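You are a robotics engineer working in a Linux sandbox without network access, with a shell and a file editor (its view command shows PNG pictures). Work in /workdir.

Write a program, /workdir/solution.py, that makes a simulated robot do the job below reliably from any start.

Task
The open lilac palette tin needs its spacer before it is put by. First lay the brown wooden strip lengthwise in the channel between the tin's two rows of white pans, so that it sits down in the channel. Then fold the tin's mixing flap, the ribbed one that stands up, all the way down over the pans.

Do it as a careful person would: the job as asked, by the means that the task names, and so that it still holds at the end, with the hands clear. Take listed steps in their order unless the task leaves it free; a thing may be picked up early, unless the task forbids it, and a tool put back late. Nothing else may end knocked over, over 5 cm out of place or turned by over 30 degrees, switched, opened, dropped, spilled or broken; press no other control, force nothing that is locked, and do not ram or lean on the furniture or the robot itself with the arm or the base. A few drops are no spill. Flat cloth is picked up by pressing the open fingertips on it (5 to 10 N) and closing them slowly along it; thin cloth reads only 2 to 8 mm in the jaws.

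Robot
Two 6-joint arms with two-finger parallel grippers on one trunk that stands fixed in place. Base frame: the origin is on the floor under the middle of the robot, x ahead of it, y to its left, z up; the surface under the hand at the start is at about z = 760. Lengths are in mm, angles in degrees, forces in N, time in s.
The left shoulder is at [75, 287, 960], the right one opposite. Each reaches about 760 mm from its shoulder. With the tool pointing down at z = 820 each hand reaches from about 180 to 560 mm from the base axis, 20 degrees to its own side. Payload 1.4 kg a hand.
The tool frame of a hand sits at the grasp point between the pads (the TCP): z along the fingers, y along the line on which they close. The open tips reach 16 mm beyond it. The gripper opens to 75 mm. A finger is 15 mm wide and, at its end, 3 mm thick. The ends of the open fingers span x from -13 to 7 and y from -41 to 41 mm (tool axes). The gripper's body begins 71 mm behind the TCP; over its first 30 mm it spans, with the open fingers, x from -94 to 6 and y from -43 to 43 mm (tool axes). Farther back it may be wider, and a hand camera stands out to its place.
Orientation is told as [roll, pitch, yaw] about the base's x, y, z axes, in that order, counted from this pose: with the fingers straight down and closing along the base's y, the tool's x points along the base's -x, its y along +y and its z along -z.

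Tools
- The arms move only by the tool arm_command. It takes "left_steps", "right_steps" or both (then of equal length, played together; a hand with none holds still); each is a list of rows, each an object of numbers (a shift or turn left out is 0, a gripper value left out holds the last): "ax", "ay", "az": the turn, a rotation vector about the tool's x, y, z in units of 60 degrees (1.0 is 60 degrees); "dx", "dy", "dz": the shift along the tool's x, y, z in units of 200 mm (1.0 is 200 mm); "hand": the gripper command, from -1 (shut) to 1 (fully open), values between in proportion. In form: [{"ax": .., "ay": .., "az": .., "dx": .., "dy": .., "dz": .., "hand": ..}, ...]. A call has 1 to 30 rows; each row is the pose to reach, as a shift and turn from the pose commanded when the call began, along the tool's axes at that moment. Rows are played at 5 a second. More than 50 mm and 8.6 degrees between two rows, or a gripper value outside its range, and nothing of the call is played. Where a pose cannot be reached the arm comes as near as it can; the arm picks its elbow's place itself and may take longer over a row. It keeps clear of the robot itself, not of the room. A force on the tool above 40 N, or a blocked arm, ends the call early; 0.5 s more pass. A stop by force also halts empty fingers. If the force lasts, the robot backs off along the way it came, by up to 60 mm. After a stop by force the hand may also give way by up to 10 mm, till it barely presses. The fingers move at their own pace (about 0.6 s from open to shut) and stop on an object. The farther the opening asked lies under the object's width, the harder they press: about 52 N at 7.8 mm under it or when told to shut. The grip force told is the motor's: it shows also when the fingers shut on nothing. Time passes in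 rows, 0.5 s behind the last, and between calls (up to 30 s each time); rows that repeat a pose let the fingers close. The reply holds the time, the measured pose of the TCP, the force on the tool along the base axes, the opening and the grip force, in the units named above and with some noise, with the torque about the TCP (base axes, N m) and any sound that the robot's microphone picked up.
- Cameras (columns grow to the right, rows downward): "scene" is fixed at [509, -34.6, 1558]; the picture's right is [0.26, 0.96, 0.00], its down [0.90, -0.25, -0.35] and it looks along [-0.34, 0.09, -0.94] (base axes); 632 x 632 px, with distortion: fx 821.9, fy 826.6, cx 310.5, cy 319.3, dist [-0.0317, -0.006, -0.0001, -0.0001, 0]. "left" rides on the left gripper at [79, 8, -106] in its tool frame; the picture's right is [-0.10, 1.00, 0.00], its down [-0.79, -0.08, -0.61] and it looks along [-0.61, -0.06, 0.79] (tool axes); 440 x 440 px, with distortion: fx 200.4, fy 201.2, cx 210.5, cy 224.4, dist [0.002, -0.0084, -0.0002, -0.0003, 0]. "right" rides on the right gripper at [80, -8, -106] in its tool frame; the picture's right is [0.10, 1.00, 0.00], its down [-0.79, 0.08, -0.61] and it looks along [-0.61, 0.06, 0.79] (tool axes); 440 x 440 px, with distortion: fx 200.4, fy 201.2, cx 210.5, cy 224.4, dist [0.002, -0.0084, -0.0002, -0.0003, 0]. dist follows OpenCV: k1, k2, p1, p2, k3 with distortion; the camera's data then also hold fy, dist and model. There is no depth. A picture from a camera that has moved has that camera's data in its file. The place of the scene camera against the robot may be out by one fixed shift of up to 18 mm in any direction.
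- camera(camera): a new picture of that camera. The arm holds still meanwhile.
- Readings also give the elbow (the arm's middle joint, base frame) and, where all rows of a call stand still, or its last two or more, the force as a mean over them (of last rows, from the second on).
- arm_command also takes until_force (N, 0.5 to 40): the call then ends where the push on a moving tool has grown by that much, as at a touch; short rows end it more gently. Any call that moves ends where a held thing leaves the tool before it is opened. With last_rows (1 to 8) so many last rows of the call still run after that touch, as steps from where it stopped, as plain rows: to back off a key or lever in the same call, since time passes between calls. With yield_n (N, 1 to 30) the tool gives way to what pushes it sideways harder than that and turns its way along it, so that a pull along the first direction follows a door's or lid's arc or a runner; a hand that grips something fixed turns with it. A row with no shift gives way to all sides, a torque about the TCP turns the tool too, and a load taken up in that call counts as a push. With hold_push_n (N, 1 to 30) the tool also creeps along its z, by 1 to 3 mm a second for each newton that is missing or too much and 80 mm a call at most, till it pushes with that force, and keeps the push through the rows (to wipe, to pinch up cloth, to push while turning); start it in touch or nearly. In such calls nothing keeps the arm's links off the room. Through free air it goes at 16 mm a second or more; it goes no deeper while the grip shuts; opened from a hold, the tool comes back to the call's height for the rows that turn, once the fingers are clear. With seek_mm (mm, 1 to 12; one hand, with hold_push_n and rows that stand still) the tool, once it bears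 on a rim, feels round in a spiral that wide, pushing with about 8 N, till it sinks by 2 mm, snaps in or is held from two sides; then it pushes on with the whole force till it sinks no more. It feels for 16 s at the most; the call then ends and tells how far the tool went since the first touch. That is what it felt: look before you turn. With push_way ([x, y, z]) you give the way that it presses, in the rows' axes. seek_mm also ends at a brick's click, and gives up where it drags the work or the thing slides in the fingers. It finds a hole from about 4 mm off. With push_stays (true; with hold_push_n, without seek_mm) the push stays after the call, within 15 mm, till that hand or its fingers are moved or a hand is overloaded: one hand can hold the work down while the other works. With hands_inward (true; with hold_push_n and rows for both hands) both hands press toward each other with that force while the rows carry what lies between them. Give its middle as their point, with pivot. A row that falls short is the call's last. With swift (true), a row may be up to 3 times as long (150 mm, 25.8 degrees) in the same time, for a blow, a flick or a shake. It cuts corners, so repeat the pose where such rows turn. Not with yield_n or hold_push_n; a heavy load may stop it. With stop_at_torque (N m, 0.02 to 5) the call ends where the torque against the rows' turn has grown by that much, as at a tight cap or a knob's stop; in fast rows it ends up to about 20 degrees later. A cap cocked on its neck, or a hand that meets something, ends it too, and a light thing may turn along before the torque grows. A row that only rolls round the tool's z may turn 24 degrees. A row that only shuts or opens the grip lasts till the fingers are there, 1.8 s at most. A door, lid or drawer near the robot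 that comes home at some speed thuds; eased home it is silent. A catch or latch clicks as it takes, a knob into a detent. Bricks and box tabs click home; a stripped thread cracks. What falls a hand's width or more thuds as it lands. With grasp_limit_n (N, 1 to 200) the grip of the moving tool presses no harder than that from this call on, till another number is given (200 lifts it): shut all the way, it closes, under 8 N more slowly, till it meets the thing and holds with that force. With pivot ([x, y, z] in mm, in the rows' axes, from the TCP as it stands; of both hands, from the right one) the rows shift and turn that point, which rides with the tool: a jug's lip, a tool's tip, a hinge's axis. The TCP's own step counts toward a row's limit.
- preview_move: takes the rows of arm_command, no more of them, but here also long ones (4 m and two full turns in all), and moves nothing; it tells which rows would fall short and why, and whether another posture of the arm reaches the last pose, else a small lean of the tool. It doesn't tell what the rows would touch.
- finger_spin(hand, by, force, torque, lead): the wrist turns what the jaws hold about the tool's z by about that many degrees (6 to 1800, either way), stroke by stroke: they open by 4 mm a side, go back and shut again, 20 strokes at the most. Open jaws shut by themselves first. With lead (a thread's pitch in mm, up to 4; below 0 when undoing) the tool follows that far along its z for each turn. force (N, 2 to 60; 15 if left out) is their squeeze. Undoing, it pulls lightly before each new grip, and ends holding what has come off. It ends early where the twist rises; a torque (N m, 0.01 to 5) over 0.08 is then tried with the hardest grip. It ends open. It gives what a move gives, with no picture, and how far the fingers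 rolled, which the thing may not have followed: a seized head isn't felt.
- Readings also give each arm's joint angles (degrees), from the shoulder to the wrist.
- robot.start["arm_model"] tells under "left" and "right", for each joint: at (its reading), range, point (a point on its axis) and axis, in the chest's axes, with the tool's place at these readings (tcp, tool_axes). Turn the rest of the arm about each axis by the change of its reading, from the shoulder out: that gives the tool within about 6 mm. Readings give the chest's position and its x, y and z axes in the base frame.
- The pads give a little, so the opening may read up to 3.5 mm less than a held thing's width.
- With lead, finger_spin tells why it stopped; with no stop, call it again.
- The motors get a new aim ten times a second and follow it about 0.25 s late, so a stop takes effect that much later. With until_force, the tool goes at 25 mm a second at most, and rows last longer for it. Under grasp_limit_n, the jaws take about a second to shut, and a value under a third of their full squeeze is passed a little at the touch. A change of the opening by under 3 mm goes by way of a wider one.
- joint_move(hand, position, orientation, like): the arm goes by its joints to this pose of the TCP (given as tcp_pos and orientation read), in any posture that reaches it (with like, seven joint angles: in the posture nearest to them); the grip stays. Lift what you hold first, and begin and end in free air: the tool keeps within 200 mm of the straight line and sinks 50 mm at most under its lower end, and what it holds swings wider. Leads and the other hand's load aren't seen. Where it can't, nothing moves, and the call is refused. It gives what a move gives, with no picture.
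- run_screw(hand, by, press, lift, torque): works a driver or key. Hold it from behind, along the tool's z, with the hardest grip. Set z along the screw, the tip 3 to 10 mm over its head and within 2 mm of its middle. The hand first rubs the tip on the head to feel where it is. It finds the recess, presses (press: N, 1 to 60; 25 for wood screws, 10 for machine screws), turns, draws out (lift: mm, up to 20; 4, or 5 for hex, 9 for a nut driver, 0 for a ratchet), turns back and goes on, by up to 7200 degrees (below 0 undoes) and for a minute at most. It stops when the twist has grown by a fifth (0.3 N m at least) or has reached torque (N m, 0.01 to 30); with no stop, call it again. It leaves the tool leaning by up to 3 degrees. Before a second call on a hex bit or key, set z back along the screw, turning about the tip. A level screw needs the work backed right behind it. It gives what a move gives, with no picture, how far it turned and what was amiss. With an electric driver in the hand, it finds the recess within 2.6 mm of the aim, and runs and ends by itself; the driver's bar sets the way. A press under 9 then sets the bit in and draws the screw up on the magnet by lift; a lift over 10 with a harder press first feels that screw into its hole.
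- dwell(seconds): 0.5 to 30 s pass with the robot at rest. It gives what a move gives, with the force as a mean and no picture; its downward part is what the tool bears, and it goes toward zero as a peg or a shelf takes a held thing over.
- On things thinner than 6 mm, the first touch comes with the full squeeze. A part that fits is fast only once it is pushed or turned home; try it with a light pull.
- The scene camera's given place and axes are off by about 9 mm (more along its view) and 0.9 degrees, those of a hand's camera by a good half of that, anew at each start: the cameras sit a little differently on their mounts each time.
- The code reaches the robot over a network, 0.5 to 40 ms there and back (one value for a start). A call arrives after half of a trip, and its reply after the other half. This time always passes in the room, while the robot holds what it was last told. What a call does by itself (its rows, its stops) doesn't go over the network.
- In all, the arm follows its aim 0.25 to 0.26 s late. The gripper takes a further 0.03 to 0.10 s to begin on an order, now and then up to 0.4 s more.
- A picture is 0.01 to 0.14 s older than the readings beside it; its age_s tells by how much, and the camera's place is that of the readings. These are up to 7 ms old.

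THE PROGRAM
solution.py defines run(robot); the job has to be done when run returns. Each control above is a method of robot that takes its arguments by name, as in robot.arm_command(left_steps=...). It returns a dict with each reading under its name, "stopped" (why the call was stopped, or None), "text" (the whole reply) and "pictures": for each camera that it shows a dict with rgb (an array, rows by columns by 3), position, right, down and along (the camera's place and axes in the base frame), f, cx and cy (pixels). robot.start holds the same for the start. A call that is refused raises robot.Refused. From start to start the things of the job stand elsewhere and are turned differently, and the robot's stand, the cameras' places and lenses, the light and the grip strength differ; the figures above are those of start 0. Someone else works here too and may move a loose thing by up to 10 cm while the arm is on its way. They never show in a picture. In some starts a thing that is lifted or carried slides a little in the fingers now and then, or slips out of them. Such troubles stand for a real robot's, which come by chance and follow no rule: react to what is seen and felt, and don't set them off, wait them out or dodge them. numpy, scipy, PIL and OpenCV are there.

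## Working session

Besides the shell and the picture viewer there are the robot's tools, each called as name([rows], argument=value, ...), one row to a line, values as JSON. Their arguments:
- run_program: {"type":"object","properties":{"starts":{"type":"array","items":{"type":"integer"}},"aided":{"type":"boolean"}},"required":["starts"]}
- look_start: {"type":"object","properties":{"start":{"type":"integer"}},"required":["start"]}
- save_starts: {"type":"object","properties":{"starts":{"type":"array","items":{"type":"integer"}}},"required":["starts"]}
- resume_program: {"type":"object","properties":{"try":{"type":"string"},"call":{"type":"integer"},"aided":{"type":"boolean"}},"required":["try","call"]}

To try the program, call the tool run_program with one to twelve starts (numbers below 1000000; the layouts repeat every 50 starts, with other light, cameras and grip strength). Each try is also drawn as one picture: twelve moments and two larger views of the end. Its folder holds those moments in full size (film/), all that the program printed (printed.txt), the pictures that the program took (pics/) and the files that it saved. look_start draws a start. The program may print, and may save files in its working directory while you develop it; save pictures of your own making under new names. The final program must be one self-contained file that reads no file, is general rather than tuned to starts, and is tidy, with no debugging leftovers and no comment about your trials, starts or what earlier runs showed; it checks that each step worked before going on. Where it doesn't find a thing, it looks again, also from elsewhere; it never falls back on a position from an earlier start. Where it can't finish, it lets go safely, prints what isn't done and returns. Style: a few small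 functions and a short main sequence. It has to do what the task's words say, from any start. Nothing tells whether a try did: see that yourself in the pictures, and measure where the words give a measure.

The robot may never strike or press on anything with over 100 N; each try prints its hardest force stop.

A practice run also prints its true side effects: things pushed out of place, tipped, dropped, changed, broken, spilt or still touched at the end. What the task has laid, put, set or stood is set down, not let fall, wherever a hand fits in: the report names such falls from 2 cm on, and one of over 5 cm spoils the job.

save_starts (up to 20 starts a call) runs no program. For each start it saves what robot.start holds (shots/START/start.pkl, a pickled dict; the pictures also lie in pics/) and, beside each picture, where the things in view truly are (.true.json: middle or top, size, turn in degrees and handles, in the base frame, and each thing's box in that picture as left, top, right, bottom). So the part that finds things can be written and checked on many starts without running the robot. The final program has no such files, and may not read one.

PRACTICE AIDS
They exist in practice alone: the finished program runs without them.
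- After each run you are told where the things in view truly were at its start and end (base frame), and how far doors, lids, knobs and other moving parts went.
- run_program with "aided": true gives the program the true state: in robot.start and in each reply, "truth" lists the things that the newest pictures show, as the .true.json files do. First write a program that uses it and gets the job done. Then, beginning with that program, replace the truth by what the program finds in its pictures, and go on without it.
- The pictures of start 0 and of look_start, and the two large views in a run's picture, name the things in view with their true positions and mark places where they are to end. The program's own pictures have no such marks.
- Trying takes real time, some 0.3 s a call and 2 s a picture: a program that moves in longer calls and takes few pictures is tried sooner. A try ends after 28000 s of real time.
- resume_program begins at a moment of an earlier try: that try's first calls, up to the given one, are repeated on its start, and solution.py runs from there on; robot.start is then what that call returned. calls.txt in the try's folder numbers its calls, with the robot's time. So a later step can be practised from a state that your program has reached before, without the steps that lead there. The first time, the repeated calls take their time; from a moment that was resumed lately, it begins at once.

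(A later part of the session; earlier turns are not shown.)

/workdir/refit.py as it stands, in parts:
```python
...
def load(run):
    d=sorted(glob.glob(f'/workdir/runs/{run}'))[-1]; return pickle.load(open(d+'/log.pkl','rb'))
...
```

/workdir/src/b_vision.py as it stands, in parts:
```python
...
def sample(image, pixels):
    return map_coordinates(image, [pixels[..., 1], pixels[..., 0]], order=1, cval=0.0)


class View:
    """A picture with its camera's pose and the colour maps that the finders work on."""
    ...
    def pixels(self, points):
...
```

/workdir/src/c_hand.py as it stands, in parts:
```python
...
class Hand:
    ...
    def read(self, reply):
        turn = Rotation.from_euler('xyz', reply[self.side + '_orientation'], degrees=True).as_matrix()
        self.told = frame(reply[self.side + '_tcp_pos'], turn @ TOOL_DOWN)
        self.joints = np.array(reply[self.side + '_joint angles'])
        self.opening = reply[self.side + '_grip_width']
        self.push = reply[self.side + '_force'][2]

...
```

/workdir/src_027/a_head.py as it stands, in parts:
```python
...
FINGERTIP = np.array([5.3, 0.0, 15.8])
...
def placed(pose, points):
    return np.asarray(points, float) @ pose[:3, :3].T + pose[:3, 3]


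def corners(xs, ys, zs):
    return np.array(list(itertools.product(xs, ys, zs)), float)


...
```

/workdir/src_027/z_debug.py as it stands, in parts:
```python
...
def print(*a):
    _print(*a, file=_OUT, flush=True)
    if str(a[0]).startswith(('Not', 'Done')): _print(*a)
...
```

run_program(starts=[0,1,2,28,29,37,25,21], aided=true)

```text
start 0: the program ran to its end; ended at 610 s after 271 calls; force stops 0; side effects: pan was pushed out of place; palette was pushed out of place; picture: runs/029_start0/film.png
truly, at the start (base frame, mm): wooden strip middle [343.0, 111.0, 766.0], turned -154.0 degrees; pan rack channel top [409.0, -55.0, 765.0], turned -90.0 degrees; mixing flap middle [369.0, -55.0, 809.0], turned to 100.0 degrees (shut 0.0, open 184.0); pan rack spring tab middle [380.0, -105.0, 769.0], turned to -1.3 degrees (shut -5.0, open 12.0); pan rack spring tab middle [380.0, -88.0, 769.0], turned to -1.3 degrees (shut -5.0, open 12.0); half pan middle [390.0, -105.0, 770.0], turned -90.0 degrees; pan rack spring tab middle [380.0, -72.0, 769.0], turned to -1.3 degrees (shut -5.0, open 12.0); half pan middle [390.0, -88.0, 770.0], turned -90.0 degrees; half pan middle [390.0, -72.0, 770.0], turned -90.0 degrees; pan rack spring tab middle [380.0, -55.0, 769.0], turned to -1.3 degrees (shut -5.0, open 12.0); half pan middle [390.0, -55.0, 770.0], turned -90.0 degrees; pan rack spring tab middle [380.0, -38.0, 769.0], turned to -1.3 degrees (shut -5.0, open 12.0); half pan middle [390.0, -38.0, 770.0], turned -90.0 degrees; half pan middle [427.0, -105.0, 770.0], turned -90.0 degrees; pan rack spring tab middle [380.0, -22.0, 769.0], turned to -1.3 degrees (shut -5.0, open 12.0); half pan middle [427.0, -88.0, 770.0], turned -90.0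 degrees
truly, at the end (base frame, mm): wooden strip middle [463.0, -76.0, 772.0], turned -82.0 degrees; pan rack channel top [464.0, -75.0, 765.0], turned -82.0 degrees; mixing flap middle [421.0, -81.0, 809.0], turned to 101.7 degrees (shut 0.0, open 184.0); steel ruler middle [410.0, 490.0, 761.0], turned -89.0 degrees; pencil middle [455.0, 469.0, 763.0], turned -93.0 degrees; paint tube middle [552.0, -389.0, 769.0], turned -91.0 degrees; paint tube middle [552.0, -333.0, 769.0], turned -89.0 degrees; paint tube middle [553.0, -413.0, 769.0], turned -86.0 degrees; paint tube middle [557.0, -358.0, 769.0], turned -86.0 degrees; paint tube middle [554.0, -306.0, 769.0], turned -90.0 degrees; watercolour paper sheet middle [545.0, 450.0, 760.0]; paint tube middle [550.0, -274.0, 769.0], turned -87.0 degrees; paint tube middle [562.0, -437.0, 769.0], turned -78.0 degrees; pan rack spring tab middle [442.0, -129.0, 769.0], turned to -1.7 degrees (shut -5.0, open 12.0); half pan middle [452.0, -126.0, 770.0], turned -82.0 degrees; tube cap middle [591.0, -389.0, 774.0], turned -91.0 degrees
truly, parts that move: mixing flap turns from 0 (shut) to 184 (open) degrees: 100 at the start, 100 to 101.7 on the way, 101.7 at the end; pan rack spring tab turns from -5 (shut) to 12 (open) degrees: -1.3 at the start, -1.3 to -1.3 on the way, -1.3 at the end; pan rack spring tab turns from -5 (shut) to 12 (open) degrees: -1.3 at the start, -1.3 to -1.3 on the way, -1.3 at the end; pan rack spring tab turns from -5 (shut) to 12 (open) degrees: -1.3 at the start, -1.3 to -1.1 on the way, -1.1 at the end; pan rack spring tab turns from -5 (shut) to 12 (open) degrees: -1.3 at the start, -1.3 to -1.1 on the way, -1.1 at the end; pan rack spring tab turns from -5 (shut) to 12 (open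) degrees: -1.3 at the start, -1.3 to -1 on the way, -1 at the end; pan rack spring tab turns from -5 (shut) to 12 (open) degrees: -1.3 at the start, -1.3 to -1.3 on the way, -1.3 at the end; pan rack spring tab turns from -5 (shut) to 12 (open) degrees: -1.3 at the start, -1.7 to -1.3 on the way, -1.7 at the end
Not done: the strip is not laid and the flap is not folded (no hand can get at the strip).

start 1: the program ran to its end; ended at 451 s after 233 calls; force stops 0; side effects: pan was pushed out of place; pan was pushed out of place; pan was pushed out of place; pan was pushed out of place; pan was pushed out of place; pan was pushed out of place; picture: runs/029_start1/film.png
truly, at the start (base frame, mm): wooden strip middle [308.0, 50.0, 765.0], turned -127.0 degrees; pan rack channel top [409.0, -105.0, 765.0], turned -90.0 degrees; mixing flap middle [369.0, -105.0, 809.0], turned to 100.0 degrees (shut 0.0, open 184.0); pan rack spring tab middle [380.0, -155.0, 769.0], turned to -1.3 degrees (shut -5.0, open 12.0); half pan middle [390.0, -155.0, 770.0], turned -90.0 degrees; pan rack spring tab middle [380.0, -138.0, 769.0], turned to -1.3 degrees (shut -5.0, open 12.0); half pan middle [390.0, -138.0, 770.0], turned -90.0 degrees; pan rack spring tab middle [380.0, -122.0, 769.0], turned to -1.3 degrees (shut -5.0, open 12.0); half pan middle [390.0, -122.0, 770.0], turned -90.0 degrees; half pan middle [427.0, -155.0, 770.0], turned -90.0 degrees; pan rack spring tab middle [380.0, -105.0, 769.0], turned to -1.3 degrees (shut -5.0, open 12.0); half pan middle [427.0, -138.0, 770.0], turned -90.0 degrees; half pan middle [390.0, -105.0, 770.0], turned -90.0 degrees; half pan middle [427.0, -122.0, 770.0], turned -90.0 degrees; pan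 rack spring tab middle [380.0, -88.0, 769.0], turned to -1.3 degrees (shut -5.0, open 12.0); pan rack spring tab middle [380.0, -55.0, 769.0], turned to -1.3 degrees (shut -5.0, open 12.0)
truly, at the end (base frame, mm): wooden strip middle [435.0, -189.0, 772.0], turned -90.0 degrees; pan rack channel top [433.0, -185.0, 765.0], turned -90.0 degrees; mixing flap middle [434.0, -185.0, 781.0], turned to 6.5 degrees (shut 0.0, open 184.0); steel ruler middle [410.0, 440.0, 761.0], turned -89.0 degrees; pencil middle [455.0, 419.0, 763.0], turned -93.0 degrees; half pan middle [452.0, -235.0, 770.0], turned -90.0 degrees; half pan middle [451.0, -219.0, 770.0], turned -90.0 degrees; half pan middle [451.0, -203.0, 770.0], turned -90.0 degrees; pan rack middle [433.0, -185.0, 768.0], turned -90.0 degrees; palette tin middle [434.0, -185.0, 769.0], turned -90.0 degrees; half pan middle [451.0, -186.0, 770.0], turned -90.0 degrees; half pan middle [415.0, -152.0, 770.0], turned -90.0 degrees; half pan middle [451.0, -169.0, 770.0], turned -90.0 degrees; paint tube middle [552.0, -383.0, 769.0], turned -89.0 degrees; paint tube middle [550.0, -324.0, 769.0], turned -87.0 degrees; paint tube middle [554.0, -356.0, 769.0], turned -90.0 degrees
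truly, parts that move: mixing flap turns from 0 (shut) to 184 (open) degrees: 100 at the start, 4.5 to 101 on the way, 6.5 at the end; pan rack spring tab turns from -5 (shut) to 12 (open) degrees: -1.3 at the start, -1.3 to -1.3 on the way, -1.3 at the end; pan rack spring tab turns from -5 (shut) to 12 (open) degrees: -1.3 at the start, -1.3 to -1.3 on the way, -1.3 at the end; pan rack spring tab turns from -5 (shut) to 12 (open) degrees: -1.3 at the start, -1.3 to -1.3 on the way, -1.3 at the end; pan rack spring tab turns from -5 (shut) to 12 (open) degrees: -1.3 at the start, -1.3 to -1.3 on the way, -1.3 at the end; pan rack spring tab turns from -5 (shut) to 12 (open) degrees: -1.3 at the start, -1.3 to -1.3 on the way, -1.3 at the end; pan rack spring tab turns from -5 (shut) to 12 (open) degrees: -1.3 at the start, -1.3 to -1.3 on the way, -1.3 at the end; pan rack spring tab turns from -5 (shut) to 12 (open) degrees: -1.3 at the start, -1.3 to -1.3 on the way, -1.3 at the end
Not done: the strip is laid, but the flap is not folded (the flap would not go all the way down).

start 2: the program ran to its end; ended at 437 s after 190 calls; force stops 0; side effects: palette was pushed out of place; pan was pushed out of place; pan was pushed out of place; pan was pushed out of place; pan was pushed out of place; pan was pushed out of place; picture: runs/029_start2/film.png
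truly, at the start (base frame, mm): wooden strip middle [322.0, 123.0, 765.0], turned -19.0 degrees; pan rack channel top [459.0, -55.0, 765.0], turned -90.0 degrees; mixing flap middle [419.0, -55.0, 809.0], turned to 100.0 degrees (shut 0.0, open 184.0); half pan middle [440.0, -5.0, 770.0], turned -90.0 degrees; half pan middle [440.0, -22.0, 770.0], turned -90.0 degrees; half pan middle [477.0, -5.0, 770.0], turned -90.0 degrees; half pan middle [440.0, -38.0, 770.0], turned -90.0 degrees; half pan middle [477.0, -22.0, 770.0], turned -90.0 degrees; half pan middle [440.0, -105.0, 770.0], turned -90.0 degrees; half pan middle [440.0, -88.0, 770.0], turned -90.0 degrees; half pan middle [440.0, -55.0, 770.0], turned -90.0 degrees; half pan middle [477.0, -38.0, 770.0], turned -90.0 degrees; half pan middle [440.0, -72.0, 770.0], turned -90.0 degrees; palette tin middle [459.0, -55.0, 769.0], turned -90.0 degrees; pan rack middle [459.0, -55.0, 768.0], turned -90.0 degrees; half pan middle [477.0, -55.0, 770.0], turned -90.0 degrees
truly, at the end (base frame, mm): wooden strip middle [551.0, -93.0, 772.0], turned 90.0 degrees; pan rack channel top [549.0, -95.0, 765.0], turned -90.0 degrees; mixing flap middle [506.0, -96.0, 809.0], turned to 101.5 degrees (shut 0.0, open 184.0); steel ruler middle [460.0, 490.0, 761.0], turned -89.0 degrees; pencil middle [505.0, 469.0, 763.0], turned -93.0 degrees; paint tube middle [602.0, -389.0, 769.0], turned -91.0 degrees; paint tube middle [602.0, -333.0, 769.0], turned -89.0 degrees; paint tube middle [603.0, -413.0, 769.0], turned -86.0 degrees; paint tube middle [607.0, -358.0, 769.0], turned -86.0 degrees; paint tube middle [604.0, -306.0, 769.0], turned -90.0 degrees; paint tube middle [600.0, -274.0, 769.0], turned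 -87.0 degrees; watercolour paper sheet middle [595.0, 450.0, 760.0]; half pan middle [531.0, -146.0, 770.0], turned -90.0 degrees; paint tube middle [612.0, -437.0, 769.0], turned -78.0 degrees; half pan middle [531.0, -129.0, 770.0], turned -90.0 degrees; eraser middle [515.0, 620.0, 766.0], turned -65.0 degrees
truly, parts that move: mixing flap turns from 0 (shut) to 184 (open) degrees: 100 at the start, 100 to 101.5 on the way, 101.5 at the end; pan rack spring tab turns from -5 (shut) to 12 (open) degrees: -1.3 at the start, -1.3 to -1.3 on the way, -1.3 at the end; pan rack spring tab turns from -5 (shut) to 12 (open) degrees: -1.3 at the start, -1.4 to -1.3 on the way, -1.4 at the end; pan rack spring tab turns from -5 (shut) to 12 (open) degrees: -1.3 at the start, -1.3 to -1.3 on the way, -1.3 at the end; pan rack spring tab turns from -5 (shut) to 12 (open) degrees: -1.3 at the start, -1.3 to -1.3 on the way, -1.3 at the end; pan rack spring tab turns from -5 (shut) to 12 (open) degrees: -1.3 at the start, -1.3 to -1.3 on the way, -1.3 at the end; pan rack spring tab turns from -5 (shut) to 12 (open) degrees: -1.3 at the start, -1.3 to -1.3 on the way, -1.3 at the end; palette lid turns from 0 (shut) to 180 (open) degrees: 180 at the start, 180 to 180 on the way, 180 at the end
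Not done: the strip is not laid and the flap is not folded (no hand can get at the strip).

start 28: the program ran to its end; ended at 210 s after 116 calls; force stops 0; side effects: none; picture: runs/029_start28/film.png
truly, at the start (base frame, mm): wooden strip middle [331.0, 139.0, 765.0], turned 68.0 degrees; pan rack channel top [459.0, -55.0, 765.0], turned -90.0 degrees; mixing flap middle [419.0, -55.0, 809.0], turned to 100.0 degrees (shut 0.0, open 184.0); half pan middle [440.0, -88.0, 770.0], turned -90.0 degrees; half pan middle [440.0, -72.0, 770.0], turned -90.0 degrees; half pan middle [440.0, -55.0, 770.0], turned -90.0 degrees; half pan middle [440.0, -38.0, 770.0], turned -90.0 degrees; half pan middle [477.0, -105.0, 770.0], turned -90.0 degrees; half pan middle [440.0, -22.0, 770.0], turned -90.0 degrees; palette tin middle [459.0, -55.0, 769.0], turned -90.0 degrees; pan rack middle [459.0, -55.0, 768.0], turned -90.0 degrees; half pan middle [477.0, -88.0, 770.0], turned -90.0 degrees; half pan middle [440.0, -5.0, 770.0], turned -90.0 degrees; half pan middle [477.0, -72.0, 770.0], turned -90.0 degrees; half pan middle [477.0, -55.0, 770.0], turned -90.0 degrees; half pan middle [477.0, -38.0, 770.0], turned -90.0 degrees
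truly, at the end (base frame, mm): wooden strip middle [455.0, -57.0, 770.0], turned 89.0 degrees; pan rack channel top [456.0, -56.0, 765.0], turned -91.0 degrees; mixing flap middle [458.0, -56.0, 777.0], turned to -0.0 degrees (shut 0.0, open 184.0); steel ruler middle [460.0, 490.0, 761.0], turned -89.0 degrees; pencil middle [505.0, 469.0, 763.0], turned -93.0 degrees; paint tube middle [602.0, -389.0, 769.0], turned -91.0 degrees; paint tube middle [602.0, -333.0, 769.0], turned -89.0 degrees; paint tube middle [603.0, -413.0, 769.0], turned -86.0 degrees; paint tube middle [607.0, -358.0, 769.0], turned -86.0 degrees; paint tube middle [604.0, -306.0, 769.0], turned -90.0 degrees; half pan middle [473.0, -108.0, 770.0], turned -91.0 degrees; watercolour paper sheet middle [595.0, 450.0, 760.0]; paint tube middle [600.0, -274.0, 769.0], turned -87.0 degrees; paint tube middle [612.0, -437.0, 769.0], turned -78.0 degrees; half pan middle [473.0, -90.0, 770.0], turned -91.0 degrees; eraser middle [515.0, 620.0, 766.0], turned -65.0 degrees
truly, parts that move: mixing flap turns from 0 (shut) to 184 (open) degrees: 100 at the start, -0 to 100.2 on the way, -0 at the end; pan rack spring tab turns from -5 (shut) to 12 (open) degrees: -1.3 at the start, -1.4 to -1.3 on the way, -1.4 at the end; pan rack spring tab turns from -5 (shut) to 12 (open) degrees: -1.3 at the start, -1.3 to -1.3 on the way, -1.3 at the end; pan rack spring tab turns from -5 (shut) to 12 (open) degrees: -1.3 at the start, -1.4 to -1.3 on the way, -1.3 at the end; palette lid turns from 0 (shut) to 180 (open) degrees: 180 at the start, 180 to 180 on the way, 180 at the end; pan rack spring tab turns from -5 (shut) to 12 (open) degrees: -1.3 at the start, -1.3 to -1.3 on the way, -1.3 at the end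; pan rack spring tab turns from -5 (shut) to 12 (open) degrees: -1.3 at the start, -1.3 to -1.2 on the way, -1.3 at the end; pan rack spring tab turns from -5 (shut) to 12 (open) degrees: -1.3 at the start, -1.3 to -1.3 on the way, -1.3 at the end
Done: the strip lies in the channel and the flap is down.

start 29: the program ran to its end; ended at 232 s after 121 calls; force stops 0; side effects: none; picture: runs/029_start29/film.png
truly, at the start (base frame, mm): wooden strip middle [378.0, 123.0, 765.0], turned 175.0 degrees; pan rack channel top [459.0, -55.0, 765.0], turned -90.0 degrees; mixing flap middle [419.0, -55.0, 809.0], turned to 100.0 degrees (shut 0.0, open 184.0); pan rack spring tab middle [430.0, -5.0, 769.0], turned to -1.3 degrees (shut -5.0, open 12.0); half pan middle [440.0, -5.0, 770.0], turned -90.0 degrees; pan rack spring tab middle [430.0, -105.0, 769.0], turned to -1.3 degrees (shut -5.0, open 12.0); pan rack spring tab middle [430.0, -22.0, 769.0], turned to -1.3 degrees (shut -5.0, open 12.0); pan rack spring tab middle [430.0, -88.0, 769.0], turned to -1.3 degrees (shut -5.0, open 12.0); half pan middle [440.0, -105.0, 770.0], turned -90.0 degrees; half pan middle [440.0, -22.0, 770.0], turned -90.0 degrees; pan rack spring tab middle [430.0, -72.0, 769.0], turned to -1.3 degrees (shut -5.0, open 12.0); half pan middle [440.0, -88.0, 770.0], turned -90.0 degrees; pan rack spring tab middle [430.0, -38.0, 769.0], turned to -1.3 degrees (shut -5.0, open 12.0); half pan middle [440.0, -72.0, 770.0], turned -90.0 degrees; pan rack spring tab middle [430.0, -55.0, 769.0], turned to -1.3 degrees (shut -5.0, open 12.0); half pan middle [440.0, -38.0, 770.0], turned -90.0 degrees
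truly, at the end (base frame, mm): wooden strip middle [467.0, -53.0, 770.0], turned -89.0 degrees; pan rack channel top [467.0, -54.0, 765.0], turned -89.0 degrees; mixing flap middle [469.0, -53.0, 777.0], turned to -0.0 degrees (shut 0.0, open 184.0); steel ruler middle [460.0, 490.0, 761.0], turned -89.0 degrees; pencil middle [505.0, 469.0, 763.0], turned -93.0 degrees; paint tube middle [602.0, -389.0, 769.0], turned -91.0 degrees; paint tube middle [602.0, -333.0, 769.0], turned -89.0 degrees; paint tube middle [603.0, -413.0, 769.0], turned -86.0 degrees; paint tube middle [607.0, -358.0, 769.0], turned -86.0 degrees; watercolour paper sheet middle [595.0, 450.0, 760.0]; paint tube middle [604.0, -306.0, 769.0], turned -90.0 degrees; paint tube middle [600.0, -274.0, 769.0], turned -87.0 degrees; paint tube middle [612.0, -437.0, 769.0], turned -78.0 degrees; half pan middle [486.0, -104.0, 770.0], turned -89.0 degrees; eraser middle [515.0, 620.0, 766.0], turned -65.0 degrees; tube cap middle [641.0, -389.0, 774.0], turned -91.0 degrees
truly, parts that move: mixing flap turns from 0 (shut) to 184 (open) degrees: 100 at the start, -0 to 100.4 on the way, -0 at the end; pan rack spring tab turns from -5 (shut) to 12 (open) degrees: -1.3 at the start, -1.3 to -1.3 on the way, -1.3 at the end; pan rack spring tab turns from -5 (shut) to 12 (open) degrees: -1.3 at the start, -1.3 to -1.3 on the way, -1.3 at the end; pan rack spring tab turns from -5 (shut) to 12 (open) degrees: -1.3 at the start, -1.3 to -1.3 on the way, -1.3 at the end; pan rack spring tab turns from -5 (shut) to 12 (open) degrees: -1.3 at the start, -1.3 to -1.3 on the way, -1.3 at the end; pan rack spring tab turns from -5 (shut) to 12 (open) degrees: -1.3 at the start, -1.3 to -1.3 on the way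, -1.3 at the end; pan rack spring tab turns from -5 (shut) to 12 (open) degrees: -1.3 at the start, -1.3 to -1.3 on the way, -1.3 at the end; pan rack spring tab turns from -5 (shut) to 12 (open) degrees: -1.3 at the start, -1.3 to -1.3 on the way, -1.3 at the end
Done: the strip lies in the channel and the flap is down.

start 37: the program ran to its end; ended at 290 s after 143 calls; force stops 0; side effects: none; picture: runs/029_start37/film.png
truly, at the start (base frame, mm): wooden strip middle [345.0, 57.0, 765.0], turned -1.0 degrees; pan rack channel top [459.0, -105.0, 765.0], turned -90.0 degrees; mixing flap middle [419.0, -105.0, 809.0], turned to 100.0 degrees (shut 0.0, open 184.0); half pan middle [440.0, -155.0, 770.0], turned -90.0 degrees; half pan middle [440.0, -138.0, 770.0], turned -90.0 degrees; half pan middle [440.0, -122.0, 770.0], turned -90.0 degrees; half pan middle [440.0, -105.0, 770.0], turned -90.0 degrees; half pan middle [477.0, -155.0, 770.0], turned -90.0 degrees; half pan middle [477.0, -138.0, 770.0], turned -90.0 degrees; half pan middle [440.0, -88.0, 770.0], turned -90.0 degrees; palette tin middle [459.0, -105.0, 769.0], turned -90.0 degrees; half pan middle [477.0, -122.0, 770.0], turned -90.0 degrees; pan rack middle [459.0, -105.0, 768.0], turned -90.0 degrees; half pan middle [440.0, -72.0, 770.0], turned -90.0 degrees; half pan middle [477.0, -105.0, 770.0], turned -90.0 degrees; half pan middle [477.0, -88.0, 770.0], turned -90.0 degrees
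truly, at the end (base frame, mm): wooden strip middle [458.0, -111.0, 770.0], turned 89.0 degrees; pan rack channel top [459.0, -109.0, 765.0], turned -91.0 degrees; mixing flap middle [459.0, -108.0, 777.0], turned to -0.0 degrees (shut 0.0, open 184.0); steel ruler middle [460.0, 440.0, 761.0], turned -89.0 degrees; pencil middle [505.0, 419.0, 763.0], turned -93.0 degrees; half pan middle [476.0, -160.0, 770.0], turned -91.0 degrees; eraser middle [515.0, 570.0, 766.0], turned -65.0 degrees; paint tube middle [602.0, -383.0, 769.0], turned -89.0 degrees; watercolour paper sheet middle [595.0, 400.0, 760.0]; paint tube middle [600.0, -324.0, 769.0], turned -87.0 degrees; paint tube middle [604.0, -356.0, 769.0], turned -90.0 degrees; pan rack middle [459.0, -109.0, 768.0], turned -91.0 degrees; palette tin middle [459.0, -108.0, 769.0], turned -91.0 degrees; paint tube middle [607.0, -408.0, 769.0], turned -86.0 degrees; paint tube middle [602.0, -439.0, 769.0], turned -91.0 degrees; paint tube middle [603.0, -463.0, 769.0], turned -86.0 degrees
truly, parts that move: mixing flap turns from 0 (shut) to 184 (open) degrees: 100 at the start, -0 to 100.5 on the way, -0 at the end; palette lid turns from 0 (shut) to 180 (open) degrees: 180 at the start, 180 to 180 on the way, 180 at the end; pan rack spring tab turns from -5 (shut) to 12 (open) degrees: -1.3 at the start, -1.3 to -1.3 on the way, -1.3 at the end; pan rack spring tab turns from -5 (shut) to 12 (open) degrees: -1.3 at the start, -1.3 to -1.3 on the way, -1.3 at the end; pan rack spring tab turns from -5 (shut) to 12 (open) degrees: -1.3 at the start, -1.3 to -1.3 on the way, -1.3 at the end; pan rack spring tab turns from -5 (shut) to 12 (open) degrees: -1.3 at the start, -1.3 to -1.3 on the way, -1.3 at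 the end; pan rack spring tab turns from -5 (shut) to 12 (open) degrees: -1.3 at the start, -1.3 to -1.3 on the way, -1.3 at the end; pan rack spring tab turns from -5 (shut) to 12 (open) degrees: -1.3 at the start, -1.3 to -1.3 on the way, -1.3 at the end
Done: the strip lies in the channel and the flap is down.

start 25: the program ran to its end; ended at 177 s after 104 calls; force stops 0; side effects: none; picture: runs/029_start25/film.png
truly, at the start (base frame, mm): wooden strip middle [359.0, 136.0, 766.0], turned -123.0 degrees; pan rack channel top [409.0, -55.0, 765.0], turned -90.0 degrees; mixing flap middle [369.0, -55.0, 809.0], turned to 100.0 degrees (shut 0.0, open 184.0); half pan middle [390.0, -105.0, 770.0], turned -90.0 degrees; half pan middle [390.0, -88.0, 770.0], turned -90.0 degrees; half pan middle [390.0, -72.0, 770.0], turned -90.0 degrees; half pan middle [390.0, -55.0, 770.0], turned -90.0 degrees; half pan middle [427.0, -105.0, 770.0], turned -90.0 degrees; half pan middle [390.0, -38.0, 770.0], turned -90.0 degrees; half pan middle [427.0, -88.0, 770.0], turned -90.0 degrees; palette tin middle [409.0, -55.0, 769.0], turned -90.0 degrees; pan rack middle [409.0, -55.0, 768.0], turned -90.0 degrees; half pan middle [427.0, -72.0, 770.0], turned -90.0 degrees; half pan middle [390.0, -22.0, 770.0], turned -90.0 degrees; half pan middle [427.0, -55.0, 770.0], turned -90.0 degrees; half pan middle [390.0, -5.0, 770.0], turned -90.0 degrees
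truly, at the end (base frame, mm): wooden strip middle [410.0, -52.0, 770.0], turned -90.0 degrees; pan rack channel top [410.0, -56.0, 765.0], turned -90.0 degrees; mixing flap middle [409.0, -56.0, 777.0], turned to -0.0 degrees (shut 0.0, open 184.0); steel ruler middle [410.0, 490.0, 761.0], turned -89.0 degrees; pencil middle [455.0, 469.0, 763.0], turned -93.0 degrees; paint tube middle [552.0, -389.0, 769.0], turned -91.0 degrees; paint tube middle [552.0, -333.0, 769.0], turned -89.0 degrees; paint tube middle [553.0, -413.0, 769.0], turned -86.0 degrees; paint tube middle [557.0, -358.0, 769.0], turned -86.0 degrees; paint tube middle [554.0, -306.0, 769.0], turned -90.0 degrees; paint tube middle [550.0, -274.0, 769.0], turned -87.0 degrees; watercolour paper sheet middle [545.0, 450.0, 760.0]; paint tube middle [562.0, -437.0, 769.0], turned -78.0 degrees; half pan middle [392.0, -106.0, 770.0], turned -90.0 degrees; tube cap middle [591.0, -389.0, 774.0], turned -91.0 degrees; tube cap middle [590.0, -332.0, 774.0], turned -89.0 degrees
truly, parts that move: mixing flap turns from 0 (shut) to 184 (open) degrees: 100 at the start, -0 to 100.1 on the way, -0 at the end; pan rack spring tab turns from -5 (shut) to 12 (open) degrees: -1.3 at the start, -1.3 to -1.3 on the way, -1.3 at the end; pan rack spring tab turns from -5 (shut) to 12 (open) degrees: -1.3 at the start, -1.3 to -1.3 on the way, -1.3 at the end; pan rack spring tab turns from -5 (shut) to 12 (open) degrees: -1.3 at the start, -1.3 to -1.3 on the way, -1.3 at the end; pan rack spring tab turns from -5 (shut) to 12 (open) degrees: -1.3 at the start, -1.3 to -1.3 on the way, -1.3 at the end; pan rack spring tab turns from -5 (shut) to 12 (open) degrees: -1.3 at the start, -1.3 to -1.3 on the way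, -1.3 at the end; palette lid turns from 0 (shut) to 180 (open) degrees: 180 at the start, 180 to 180 on the way, 180 at the end; pan rack spring tab turns from -5 (shut) to 12 (open) degrees: -1.3 at the start, -1.3 to -1.3 on the way, -1.3 at the end
Done: the strip lies in the channel and the flap is down.

start 21: the program ran to its end; ended at 171 s after 88 calls; force stops 0; side effects: none; picture: runs/029_start21/film.png
truly, at the start (base frame, mm): wooden strip middle [368.0, 53.0, 765.0], turned -32.0 degrees; pan rack channel top [459.0, -105.0, 765.0], turned -90.0 degrees; mixing flap middle [419.0, -105.0, 809.0], turned to 100.0 degrees (shut 0.0, open 184.0); half pan middle [440.0, -155.0, 770.0], turned -90.0 degrees; pan rack spring tab middle [430.0, -105.0, 769.0], turned to -1.3 degrees (shut -5.0, open 12.0); half pan middle [440.0, -105.0, 770.0], turned -90.0 degrees; pan rack spring tab middle [430.0, -88.0, 769.0], turned to -1.3 degrees (shut -5.0, open 12.0); half pan middle [477.0, -155.0, 770.0], turned -90.0 degrees; half pan middle [440.0, -88.0, 770.0], turned -90.0 degrees; half pan middle [477.0, -138.0, 770.0], turned -90.0 degrees; palette tin middle [459.0, -105.0, 769.0], turned -90.0 degrees; pan rack spring tab middle [430.0, -72.0, 769.0], turned to -1.3 degrees (shut -5.0, open 12.0); pan rack middle [459.0, -105.0, 768.0], turned -90.0 degrees; half pan middle [477.0, -122.0, 770.0], turned -90.0 degrees; half pan middle [440.0, -72.0, 770.0], turned -90.0 degrees; half pan middle [477.0, -105.0, 770.0], turned -90.0 degrees
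truly, at the end (base frame, mm): wooden strip middle [460.0, -106.0, 770.0], turned 90.0 degrees; pan rack channel top [460.0, -106.0, 765.0], turned -90.0 degrees; mixing flap middle [460.0, -105.0, 777.0], turned to -0.0 degrees (shut 0.0, open 184.0); steel ruler middle [460.0, 440.0, 761.0], turned -89.0 degrees; pencil middle [505.0, 419.0, 763.0], turned -93.0 degrees; half pan middle [478.0, -156.0, 770.0], turned -90.0 degrees; half pan middle [479.0, -139.0, 770.0], turned -90.0 degrees; eraser middle [515.0, 570.0, 766.0], turned -65.0 degrees; watercolour paper sheet middle [595.0, 400.0, 760.0]; paint tube middle [602.0, -383.0, 769.0], turned -89.0 degrees; paint tube middle [600.0, -324.0, 769.0], turned -87.0 degrees; paint tube middle [604.0, -356.0, 769.0], turned -90.0 degrees; half pan middle [479.0, -122.0, 770.0], turned -90.0 degrees; paint tube middle [607.0, -408.0, 769.0], turned -86.0 degrees; paint tube middle [602.0, -439.0, 769.0], turned -91.0 degrees; palette tin middle [460.0, -105.0, 769.0], turned -90.0 degrees
truly, parts that move: mixing flap turns from 0 (shut) to 184 (open) degrees: 100 at the start, -0 to 100.1 on the way, -0 at the end; pan rack spring tab turns from -5 (shut) to 12 (open) degrees: -1.3 at the start, -1.3 to -1.3 on the way, -1.3 at the end; pan rack spring tab turns from -5 (shut) to 12 (open) degrees: -1.3 at the start, -1.3 to -1.3 on the way, -1.3 at the end; pan rack spring tab turns from -5 (shut) to 12 (open) degrees: -1.3 at the start, -1.3 to -1.3 on the way, -1.3 at the end; pan rack spring tab turns from -5 (shut) to 12 (open) degrees: -1.3 at the start, -1.3 to -1.3 on the way, -1.3 at the end; pan rack spring tab turns from -5 (shut) to 12 (open) degrees: -1.3 at the start, -1.3 to -1.3 on the way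, -1.3 at the end; pan rack spring tab turns from -5 (shut) to 12 (open) degrees: -1.3 at the start, -1.3 to -1.3 on the way, -1.3 at the end; pan rack spring tab turns from -5 (shut) to 12 (open) degrees: -1.3 at the start, -1.3 to -1.3 on the way, -1.3 at the end
Done: the strip lies in the channel and the flap is down.
```

```bash
cd /workdir && python3 sm.py 029
```

```text
start0 [609.7s] PICK r 1.9 d4.3 w13.5 held@25 [-8.7 -0.3 -2.7](341 108 794 y-154) ROLL 12 s(-4.2,19.5) L s(-1.5,6.1) FAULT lineup D <37:str 0.59> s(0.6,-5.1) S WOOD 1.00 TOP@56 x-2 7.2 sv6 TOP@58 x-2 6.0 sv5 TOP@60 x-2 6.5 sv6 TOP@62 x-2 6.3 sv5 {[64]stopped in row 4 (right hand): the held thing left the tool; the commanded pose is now the} DRAG right 180 -15 [ 30. -52. 0.] 13.4 WOOD 1.00 TOP@96 x2 10.2 sv14 TOP@98 x2 10.1 sv14 TOP@100 x2 10.0 sv14 TOP@102 x2 9.9 sv14 DRAG right 90 0 [ 30. -52. 0.] 5.4 WOOD 1.00 TOP@125 x2 9.8 sv13 TOP@127 x2 9.9 sv13 TOP@129 x2 9.6 sv13 TOP@131 x2 9.4 sv13 DRAG left 90 0 [30. 52. 0.] 4.4 WOOD 1.00 TOP@154 x2 9.3 sv10 TOP@156 x3 9.7 sv10 TOP@158 x3 9.5 sv10 TOP@160 x3 9.3 sv9 <165:str 0.59> DRAG left 0 0 [60. 0. 0.] 1.8 <1 ... 66 x4 6.9 sv11 <271:str 0.61> Not done: the strip is not laid and the flap is not folded (no hand can get at the strip).
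start1 [450.8s] PICK r 2.0 d4.9 w13.7 held@23 [-9.6 -0.6 -2. ](307 48 788 y-127) ROLL 12 FAULT arrive <31:str 0.41> s(0.1,22.9) L D S WOOD 1.00 TOP@49 x1 9.1 sv10 TOP@51 x-2 7.3 sv8 {[52]stopped in row 3 (right hand): the held thing left the tool; the commanded pose is now the} TOP@53 x-2 8.4 sv10 TOP@55 x-2 8.2 sv9 DRAG right 180 -15 [ 30. -52. 0.] 13.1 WOOD 1.00 TOP@87 x-1 8.2 sv10 TOP@89 x-2 8.0 sv9 TOP@91 x-1 8.0 sv9 TOP@93 x-2 7.6 sv9 {[95]stopped in row 3 (right hand): the held thing left the tool; the commanded pose is now the} DRAG right 180 -15 [ 30. -52. 0.] 15.0 WOOD 1.00 TOP@127 x-2 8.4 sv10 TOP@129 x-2 7.9 sv9 TOP@131 x-2 7.8 sv9 TOP@133 x-2 7.5 sv9 {[135]stopped in row 3 (right hand): the held thing left the tool; the commanded pose is now th ... lac 0.8 <230:tin 0.33> Not done: the strip is laid, but the flap is not folded (the flap would not go all the way down).
start2 [436.5s] PICK r 1.6 d5.1 w13.8 held@24 [-10.4 -0. -1.5](321 121 797 y-18) ROLL 12 s(1.6,19.0) L s(-0.4,6.0) s(1.8,6.5) s(3.7,-0.2) FAULT ledge D S WOOD 1.00 TOP@53 x1 7.0 sv9 TOP@55 x1 6.9 sv9 TOP@57 x2 6.7 sv9 TOP@59 x3 6.5 sv9 <64:str 0.41> <64:str 0.58> DRAG left 90 0 [ -0. -60. 0.] 5.0 WOOD 1.00 TOP@83 x1 6.8 sv9 TOP@85 x1 6.7 sv9 TOP@87 x3 6.6 sv8 TOP@89 x3 6.9 sv8 <94:str 0.43> <94:str 0.58> DRAG left 90 0 [30. 52. 0.] 4.3 WOOD 1.00 TOP@113 x2 6.7 sv9 TOP@115 x2 6.8 sv9 TOP@117 x4 6.6 sv8 TOP@119 x4 6.7 sv8 <124:str 0.42> <124:str 0.58> DRAG right 180 0 [ 86.6 -50. 0. ] 1.9 <127:str 0.54> WOOD 0.98 TOP@151 x3 7.1 sv10 TOP@153 x3 7.1 sv10 TOP@155 x5 7.3 sv11 TOP@157 x5 7.3 sv10 <162:str 0.59> DRAG right 90 0 [ -0. -100. 0.] 11.8 WOOD 1.00 TOP@1 ... 86 x7 7.2 sv10 <190:str 0.59> Not done: the strip is not laid and the flap is not folded (no hand can get at the strip).
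start21 [171.4s] <3:tin 0.00> PICK r 1.7 d4.3 w13.6 held@35 [-9.2 -0.4 -2.8](366 51 794 y-32) <36:tin 0.00> ROLL 12 s(-3.2,24.0) L s(-3.0,2.6) s(-2.4,7.0) D s(-1.2,-5.4) S s(-0.9,-7.5) s(-0.3,-6.8) <57:tin 0.00> WOOD 1.00 TOP@73 x2 2.5 sv6 {[79]thud} FLAP 3.1 wood 0.0 lilac 0.8 Done:
start25 [177.2s] PICK r 0.8 d4.2 w13.8 held@26 [-9.7 -0.3 -1.6](357 133 797 y-123) FAULT carry PICK r 1.1 d4.4 w13.6 held@57 [-9.9 -0.2 -1.5](290 -109 792 y-89) ROLL 12 s(-1.1,25.0) L s(-2.1,6.0) D s(-0.2,-5.8) S s(-0.1,-7.7) s(0.5,-6.9) WOOD 1.00 TOP@89 x4 2.4 sv5 {[96]thud} FLAP 2.5 wood 0.0 lilac 0.8 Done:
start28 [210.0s] PICK r 1.7 d4.4 w13.7 held@24 [-11.5 -0.2 -2. ](330 136 795 y68) ROLL 12 s(-2.9,20.9) L s(-1.8,6.3) FAULT askew D <36:str 0.03> s(3.4,-0.2) S WOOD 0.58 PICK r 2.7 d5.0 w13.7 held@65 [-9.4 -0.8 -2.4](457 -56 810 y108) <66:tin 0.23> ROLL 12 s(-2.2,22.2) L s(-3.4,4.7) s(-1.6,8.0) D s(0.4,-2.1) s(-0.6,-6.6) S s(-0.3,-7.8) s(-0.1,-7.3) <86:tin 0.55> WOOD 1.00 TOP@100 x-3 2.7 sv4 {[107]thud} FLAP 2.6 wood 0.0 lilac 0.9 Done:
start29 [231.6s] PICK r 1.8 d5.2 w13.8 held@24 [-11.2 0.2 -1.6](377 121 796 y175) ROLL 12 s(-0.1,23.7) L s(-2.3,3.0) FAULT beside D <37:str 0.00> s(-7.7,-1.7) S PICK r 3.7 d4.2 w13.8 held@64 [-10.7 -0. -4.2](473 -57 811 y-91) <65:tin 0.16> ROLL 12 s(2.7,19.0) L s(-2.4,5.6) s(-0.1,10.2) s(-3.9,6.0) s(-1.4,8.6) D s(0.4,-2.3) s(-1.4,-5.0) S s(-0.5,-8.9) s(0.3,-8.6) WOOD 1.00 TOP@107 x-1 2.1 sv3 {[114]thud} FLAP 2.7 wood 0.0 lilac 0.9 Done:
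start37 [290.3s] <8:str 0.45> PICK r 2.8 d5.1 w13.6 held@25 [-8.2 -0.8 -3. ](343 55 793 y-2) ROLL 12 s(-1.5,21.4) L s(-1.1,4.6) s(-3.4,6.6) s(-2.8,7.5) FAULT half D <42:str 0.39> s(-6.1,0.6) S WOOD 0.55 PICK r 4.3 d4.3 w13.9 held@68 [-9.8 -1.6 -5. ](449 -162 810 y91) <69:tin 0.51> ROLL 12 s(-4.0,16.1) L s(-0.5,5.0) s(-4.6,5.9) s(-2.1,7.7) D s(1.5,-2.0) s(1.5,-2.4) s(1.8,-2.7) S s(2.8,-3.4) L s(-0.8,4.2) s(-5.1,6.2) s(-4.3,6.7) s(-2.9,6.2) D s(-3.4,-3.9) S s(-0.6,-4.5) L s(-1.9,7.4) s(-1.3,7.5) D s(-2.1,-3.0) S s(-2.2,-8.8) s(-1.6,-8.4) WOOD 1.00 TOP@129 x1 2.8 sv6 {[136]thud} FLAP 2.5 wood 0.0 lilac 0.7 Done:
```

```bash
cd /workdir && for s in 0 1 2; do grep -E "picture" runs/029_start$s/trace.txt | sed -n '7,17p' | cut -c1-75; echo; done; python3 show.py 2.4 3 crop=110,90,330,260 plain '029_start0:56,62' '029_start1:49,55' '029_start2:53,59'
```

```text
   [15] picture right [([343.0, 111.0, 766.0], -154.0, 0, None), ([369.0, -
   [25] picture right [([341.0, 108.0, 794.0], -154.0, 1, None), ([369.0, -
   [26] picture scene [([341.0, 108.0, 795.0], -154.0, 1, None), ([369.0, -
   [31] picture right [([405.0, -55.0, 801.0], -90.0, 1, None), ([369.0, -5
   [33] picture right [([408.0, -55.0, 793.0], -90.0, 15, None), ([369.0, -
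   [37] picture right [([408.0, -55.0, 774.0], -90.0, 45, None), ([369.0, -
   [43] picture scene [([406.0, -55.0, 774.0], -90.0, 48, None), ([369.0, -
   [45] picture right [([406.0, -55.0, 774.0], -90.0, 48, None), ([369.0, -
   [46] picture right [([406.0, -55.0, 774.0], -90.0, 48, None), ([369.0, -
   [56] picture right [([408.0, -54.0, 774.0], -89.0, 46, None), ([369.0, -
   [58] picture right [([408.0, -54.0, 774.0], -89.0, 46, None), ([369.0, -

   [15] picture right [([308.0, 50.0, 765.0], -127.0, 0, None), ([369.0, -1
   [23] picture right [([307.0, 48.0, 788.0], -127.0, 1, None), ([369.0, -1
   [24] picture scene [([307.0, 48.0, 788.0], -127.0, 1, None), ([369.0, -1
   [31] picture right [([408.0, -107.0, 774.0], -90.0, 52, None), ([369.0, 
   [37] picture scene [([408.0, -107.0, 774.0], -90.0, 52, None), ([369.0, 
   [39] picture right [([408.0, -107.0, 774.0], -90.0, 52, None), ([369.0, 
   [40] picture right [([408.0, -107.0, 774.0], -90.0, 52, None), ([369.0, 
   [49] picture right [([408.0, -107.0, 774.0], -90.0, 55, None), ([369.0, 
   [51] picture right [([408.0, -107.0, 774.0], -90.0, 52, None), ([369.0, 
   [53] picture right [([408.0, -107.0, 774.0], -90.0, 52, None), ([369.0, 
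   [55] picture right [([407.0, -107.0, 774.0], -90.0, 52, None), ([369.0, 

   [15] picture right [([322.0, 123.0, 765.0], -19.0, 0, None), ([419.0, -5
   [24] picture right [([321.0, 121.0, 797.0], -18.0, 3, None), ([419.0, -5
   [25] picture scene [([321.0, 121.0, 797.0], -18.0, 3, None), ([419.0, -5
   [29] picture right [([460.0, -56.0, 800.0], 91.0, 1, None), ([419.0, -55
   [31] picture right [([459.0, -55.0, 794.0], 90.0, 15, None), ([419.0, -5
   [33] picture right [([462.0, -55.0, 794.0], 90.0, 14, None), ([419.0, -5
   [36] picture right [([463.0, -55.0, 781.0], 90.0, 7, None), ([419.0, -55
   [41] picture scene [([457.0, -55.0, 772.0], 89.0, 90, None), ([419.0, -5
   [43] picture right [([457.0, -55.0, 772.0], 89.0, 90, None), ([419.0, -5
   [44] picture right [([457.0, -55.0, 772.0], 89.0, 90, None), ([419.0, -5
   [53] picture right [([458.0, -54.0, 772.0], 89.0, 90, None), ([419.0, -5
```

View /workdir/tmp/a.png

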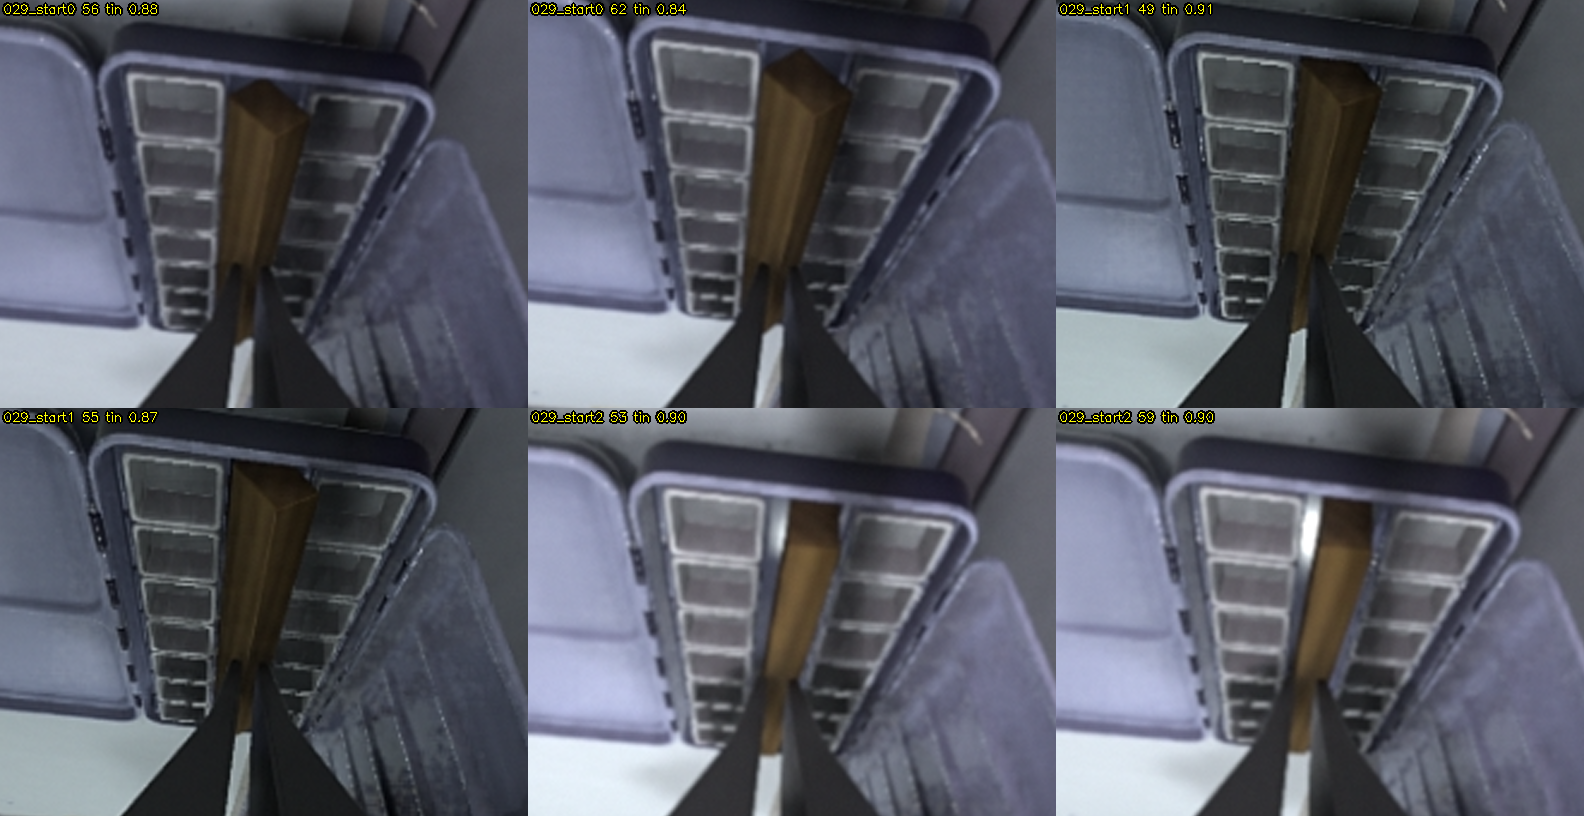

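```bash
cd /workdir && grep -E "^TOP|^FLAP|^DRAG" runs/029_start1/trace.txt | tail -7 | cut -c1-100; c=$(grep -B2 "^TOP" runs/029_start1/trace.txt | grep picture | tail -1); echo "$c" | cut -c1-90; n=$(echo "$c" | sed 's/ *\[\([0-9]*\)\].*/\1/'); grep -B16 "\[$n\] picture" runs/029_start1/trace.txt | cut -c1-100 | tail -14; python3 - <<'E'
import pickle,glob,re,numpy as np
exec(''.join(open(f).read() for f in sorted(glob.glob('src/[a-d]_*.py'))))
np.set_printoptions(precision=2,suppress=True,linewidth=200)
for d in sorted(glob.glob('runs/02[89]*')):
    L,F=pickle.load(open(d+'/log.pkl','rb')); t=open(d+'/trace.txt').read()
    cs=[int(c) for c in re.findall(r'\[(\d+)\] picture.*\n.*\nTOP',t)]
    for c in cs[:1]+cs[4::8]+cs[1:][-1:]:
        f=[f for f in F if f['call']==c][0]; v=View(L[c][2]['pictures']['right'],f['cam'])
        tr=[x for x in L[c][2]['truth'] if x['name']=='wooden strip']
        xs=np.arange(-12,12.1,0.5)
        p=[sample(v.wood.astype(float),v.pixels(placed(f['pose'],corners([x],np.arange(-45,-19,3),[0])))).mean() for x in xs]
        w=xs[np.array(p)>0.5]
        print(d[5:],c,tr[0]['tilt'] if tr else None,'wood',w[[0,-1]] if len(w) else None,'tips',placed(np.linalg.inv(f['pose'])@L[c][3]['pose'],FINGERTIP).round(1))
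E
```

```text
TOP [-1.3 -7.6  7.9] less 0.0 by survey [ 1.2 -7.8  8.8]
TOP [-1.5 -7.2  7.6] less 0.0 by survey [ 1.  -7.1  8.9]
DRAG right 90 0 [30. 52.  0.] 4.471145790956854
TOP [10.  -5.2 -3.3] less 0.0 by survey [ 3.6 -7.  -1.2]
FLAP 12.868143241936536 wood 0.0 lilac 0.8561634777701921
FLAP 12.668223435177765 wood 0.0 lilac 0.8581619458802735
FLAP 12.176011569056982 wood 0.0 lilac 0.841184932464967
   [190] picture right [([435.0, -189.0, 773.0], -89.0, 80, None), ([399.0, -185.0, 809.0]
      fit tin_marks [ 443.2 -180.9  768.9] [-0.2 -0.1  3.4] 0.91
   [179] picture right [([444.0, -188.0, 774.0], -87.0, 48, None), ([407.0, -186.0, 809.0], None, No
WOOD 1.0
   [180] r 376.1 [441.4, -194.6, 844.6] [0.9, -27.2, 93.0] F [-4.1, -1.7, 0.4] w 5.5  
   [181] r 382.1 [440.7, -192.3, 804.5] [0.8, -27.2, 93.1] F [-2.2, -0.5, -0.3] w 5.5  
   [182] r 382.8 [442.6, -191.8, 804.4] [0.3, -27.2, 93.3] F [-1.4, 0.8, 1.9] w 5.5  
   [183] r 383.6 [443.8, -192.1, 801.4] [0.2, -27.2, 93.3] F [-0.9, -0.5, 2.6] w 5.5  
   [184] r 384.3 [443.6, -191.9, 796.8] [0.1, -27.2, 93.4] F [-0.1, -0.4, 2.1] w 5.5  
   [185] r 385.0 [444.1, -191.2, 795.7] [0.1, -27.2, 93.4] F [0.2, -0.7, 2.8] w 5.6  
   [186] r 386.3 [446.9, -189.3, 792.0] [-0.8, -27.7, 93.9] F [4.8, 1.0, 1.3] w 4.9  
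   [187] r 387.1 [447.6, -189.8, 787.9] [-0.9, -27.7, 93.9] F [0.4, 0.6, 1.0] w 5.0  
   [188] r 387.8 [446.5, -189.2, 784.9] [-0.8, -27.7, 93.9] F [-0.2, -0.5, 3.7] w 5.0  
   [189] r 388.5 [446.8, -189.6, 784.3] [-0.8, -27.8, 93.9] F [-0.7, 1.0, 5.3] w 4.9  
   [190] picture right [([435.0, -189.0, 773.0], -89.0, 80, None), ([399.0, -185.0, 809.0], None, No
028_start12 74 0 wood [-7.  7.] tips [-1.3 -7.5  2.9]
028_start26 76 0 wood [-6.5  6.5] tips [-6.1 -6.4  2.7]
028_start27 110 0 wood [-6.5  7. ] tips [-2.2 -8.4  3.1]
028_start39 101 0 wood [-6.5  6.5] tips [ 1.9 -8.7  3.1]
028_start62 61 0 wood [-6.5  7. ] tips [-1.9 -5.7  2.3]
028_start77 112 0 wood [-7.  7.] tips [ 0.8 -7.5  2.3]
029_start0 56 46 wood [-8.5  7. ] tips [-1.5 -4.9  7.2]
029_start0 96 47 wood [-8.5  7. ] tips [ 1.6 -7.  10.2]
029_start0 154 46 wood [-8.   7.5] tips [ 1.5 -8.5  9.3]
029_start0 227 90 wood [-4.  6.] tips [ 3.  -5.7  6.9]
029_start0 266 90 wood [-3.  7.] tips [ 4.1 -5.   6.9]
029_start1 49 55 wood [-8.5  7. ] tips [ 0.9 -6.5  9.1]
029_start1 87 52 wood [-8.5  6.5] tips [-1.2 -7.2  8.2]
029_start1 158 50 wood [-9.   6.5] tips [-1.4 -8.5  8.2]
029_start1 190 80 wood [-10.   3.] tips [10.  -5.2 -3.3]
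029_start2 53 90 wood [-6.5  3.5] tips [ 1.1 -8.1  7. ]
029_start2 83 90 wood [-8.  2.] tips [ 1.4 -8.4  6.8]
029_start2 151 90 wood [-2.5  7. ] tips [  2.7 -11.    7.1]
029_start2 186 90 wood [-3.  7.] tips [ 7.  -8.8  7.2]
029_start21 73 0 wood [-6.5  7.5] tips [ 1.9 -5.2  2.5]
029_start25 89 0 wood [-6.5  7. ] tips [ 4.2 -9.7  2.4]
029_start28 100 0 wood [-7.   6.5] tips [-2.7 -6.6  2.7]
029_start29 107 0 wood [-6.  7.] tips [-1.4 -6.2  2.1]
029_start37 129 0 wood [-7.  7.] tips [ 1.  -5.2  2.8]
```

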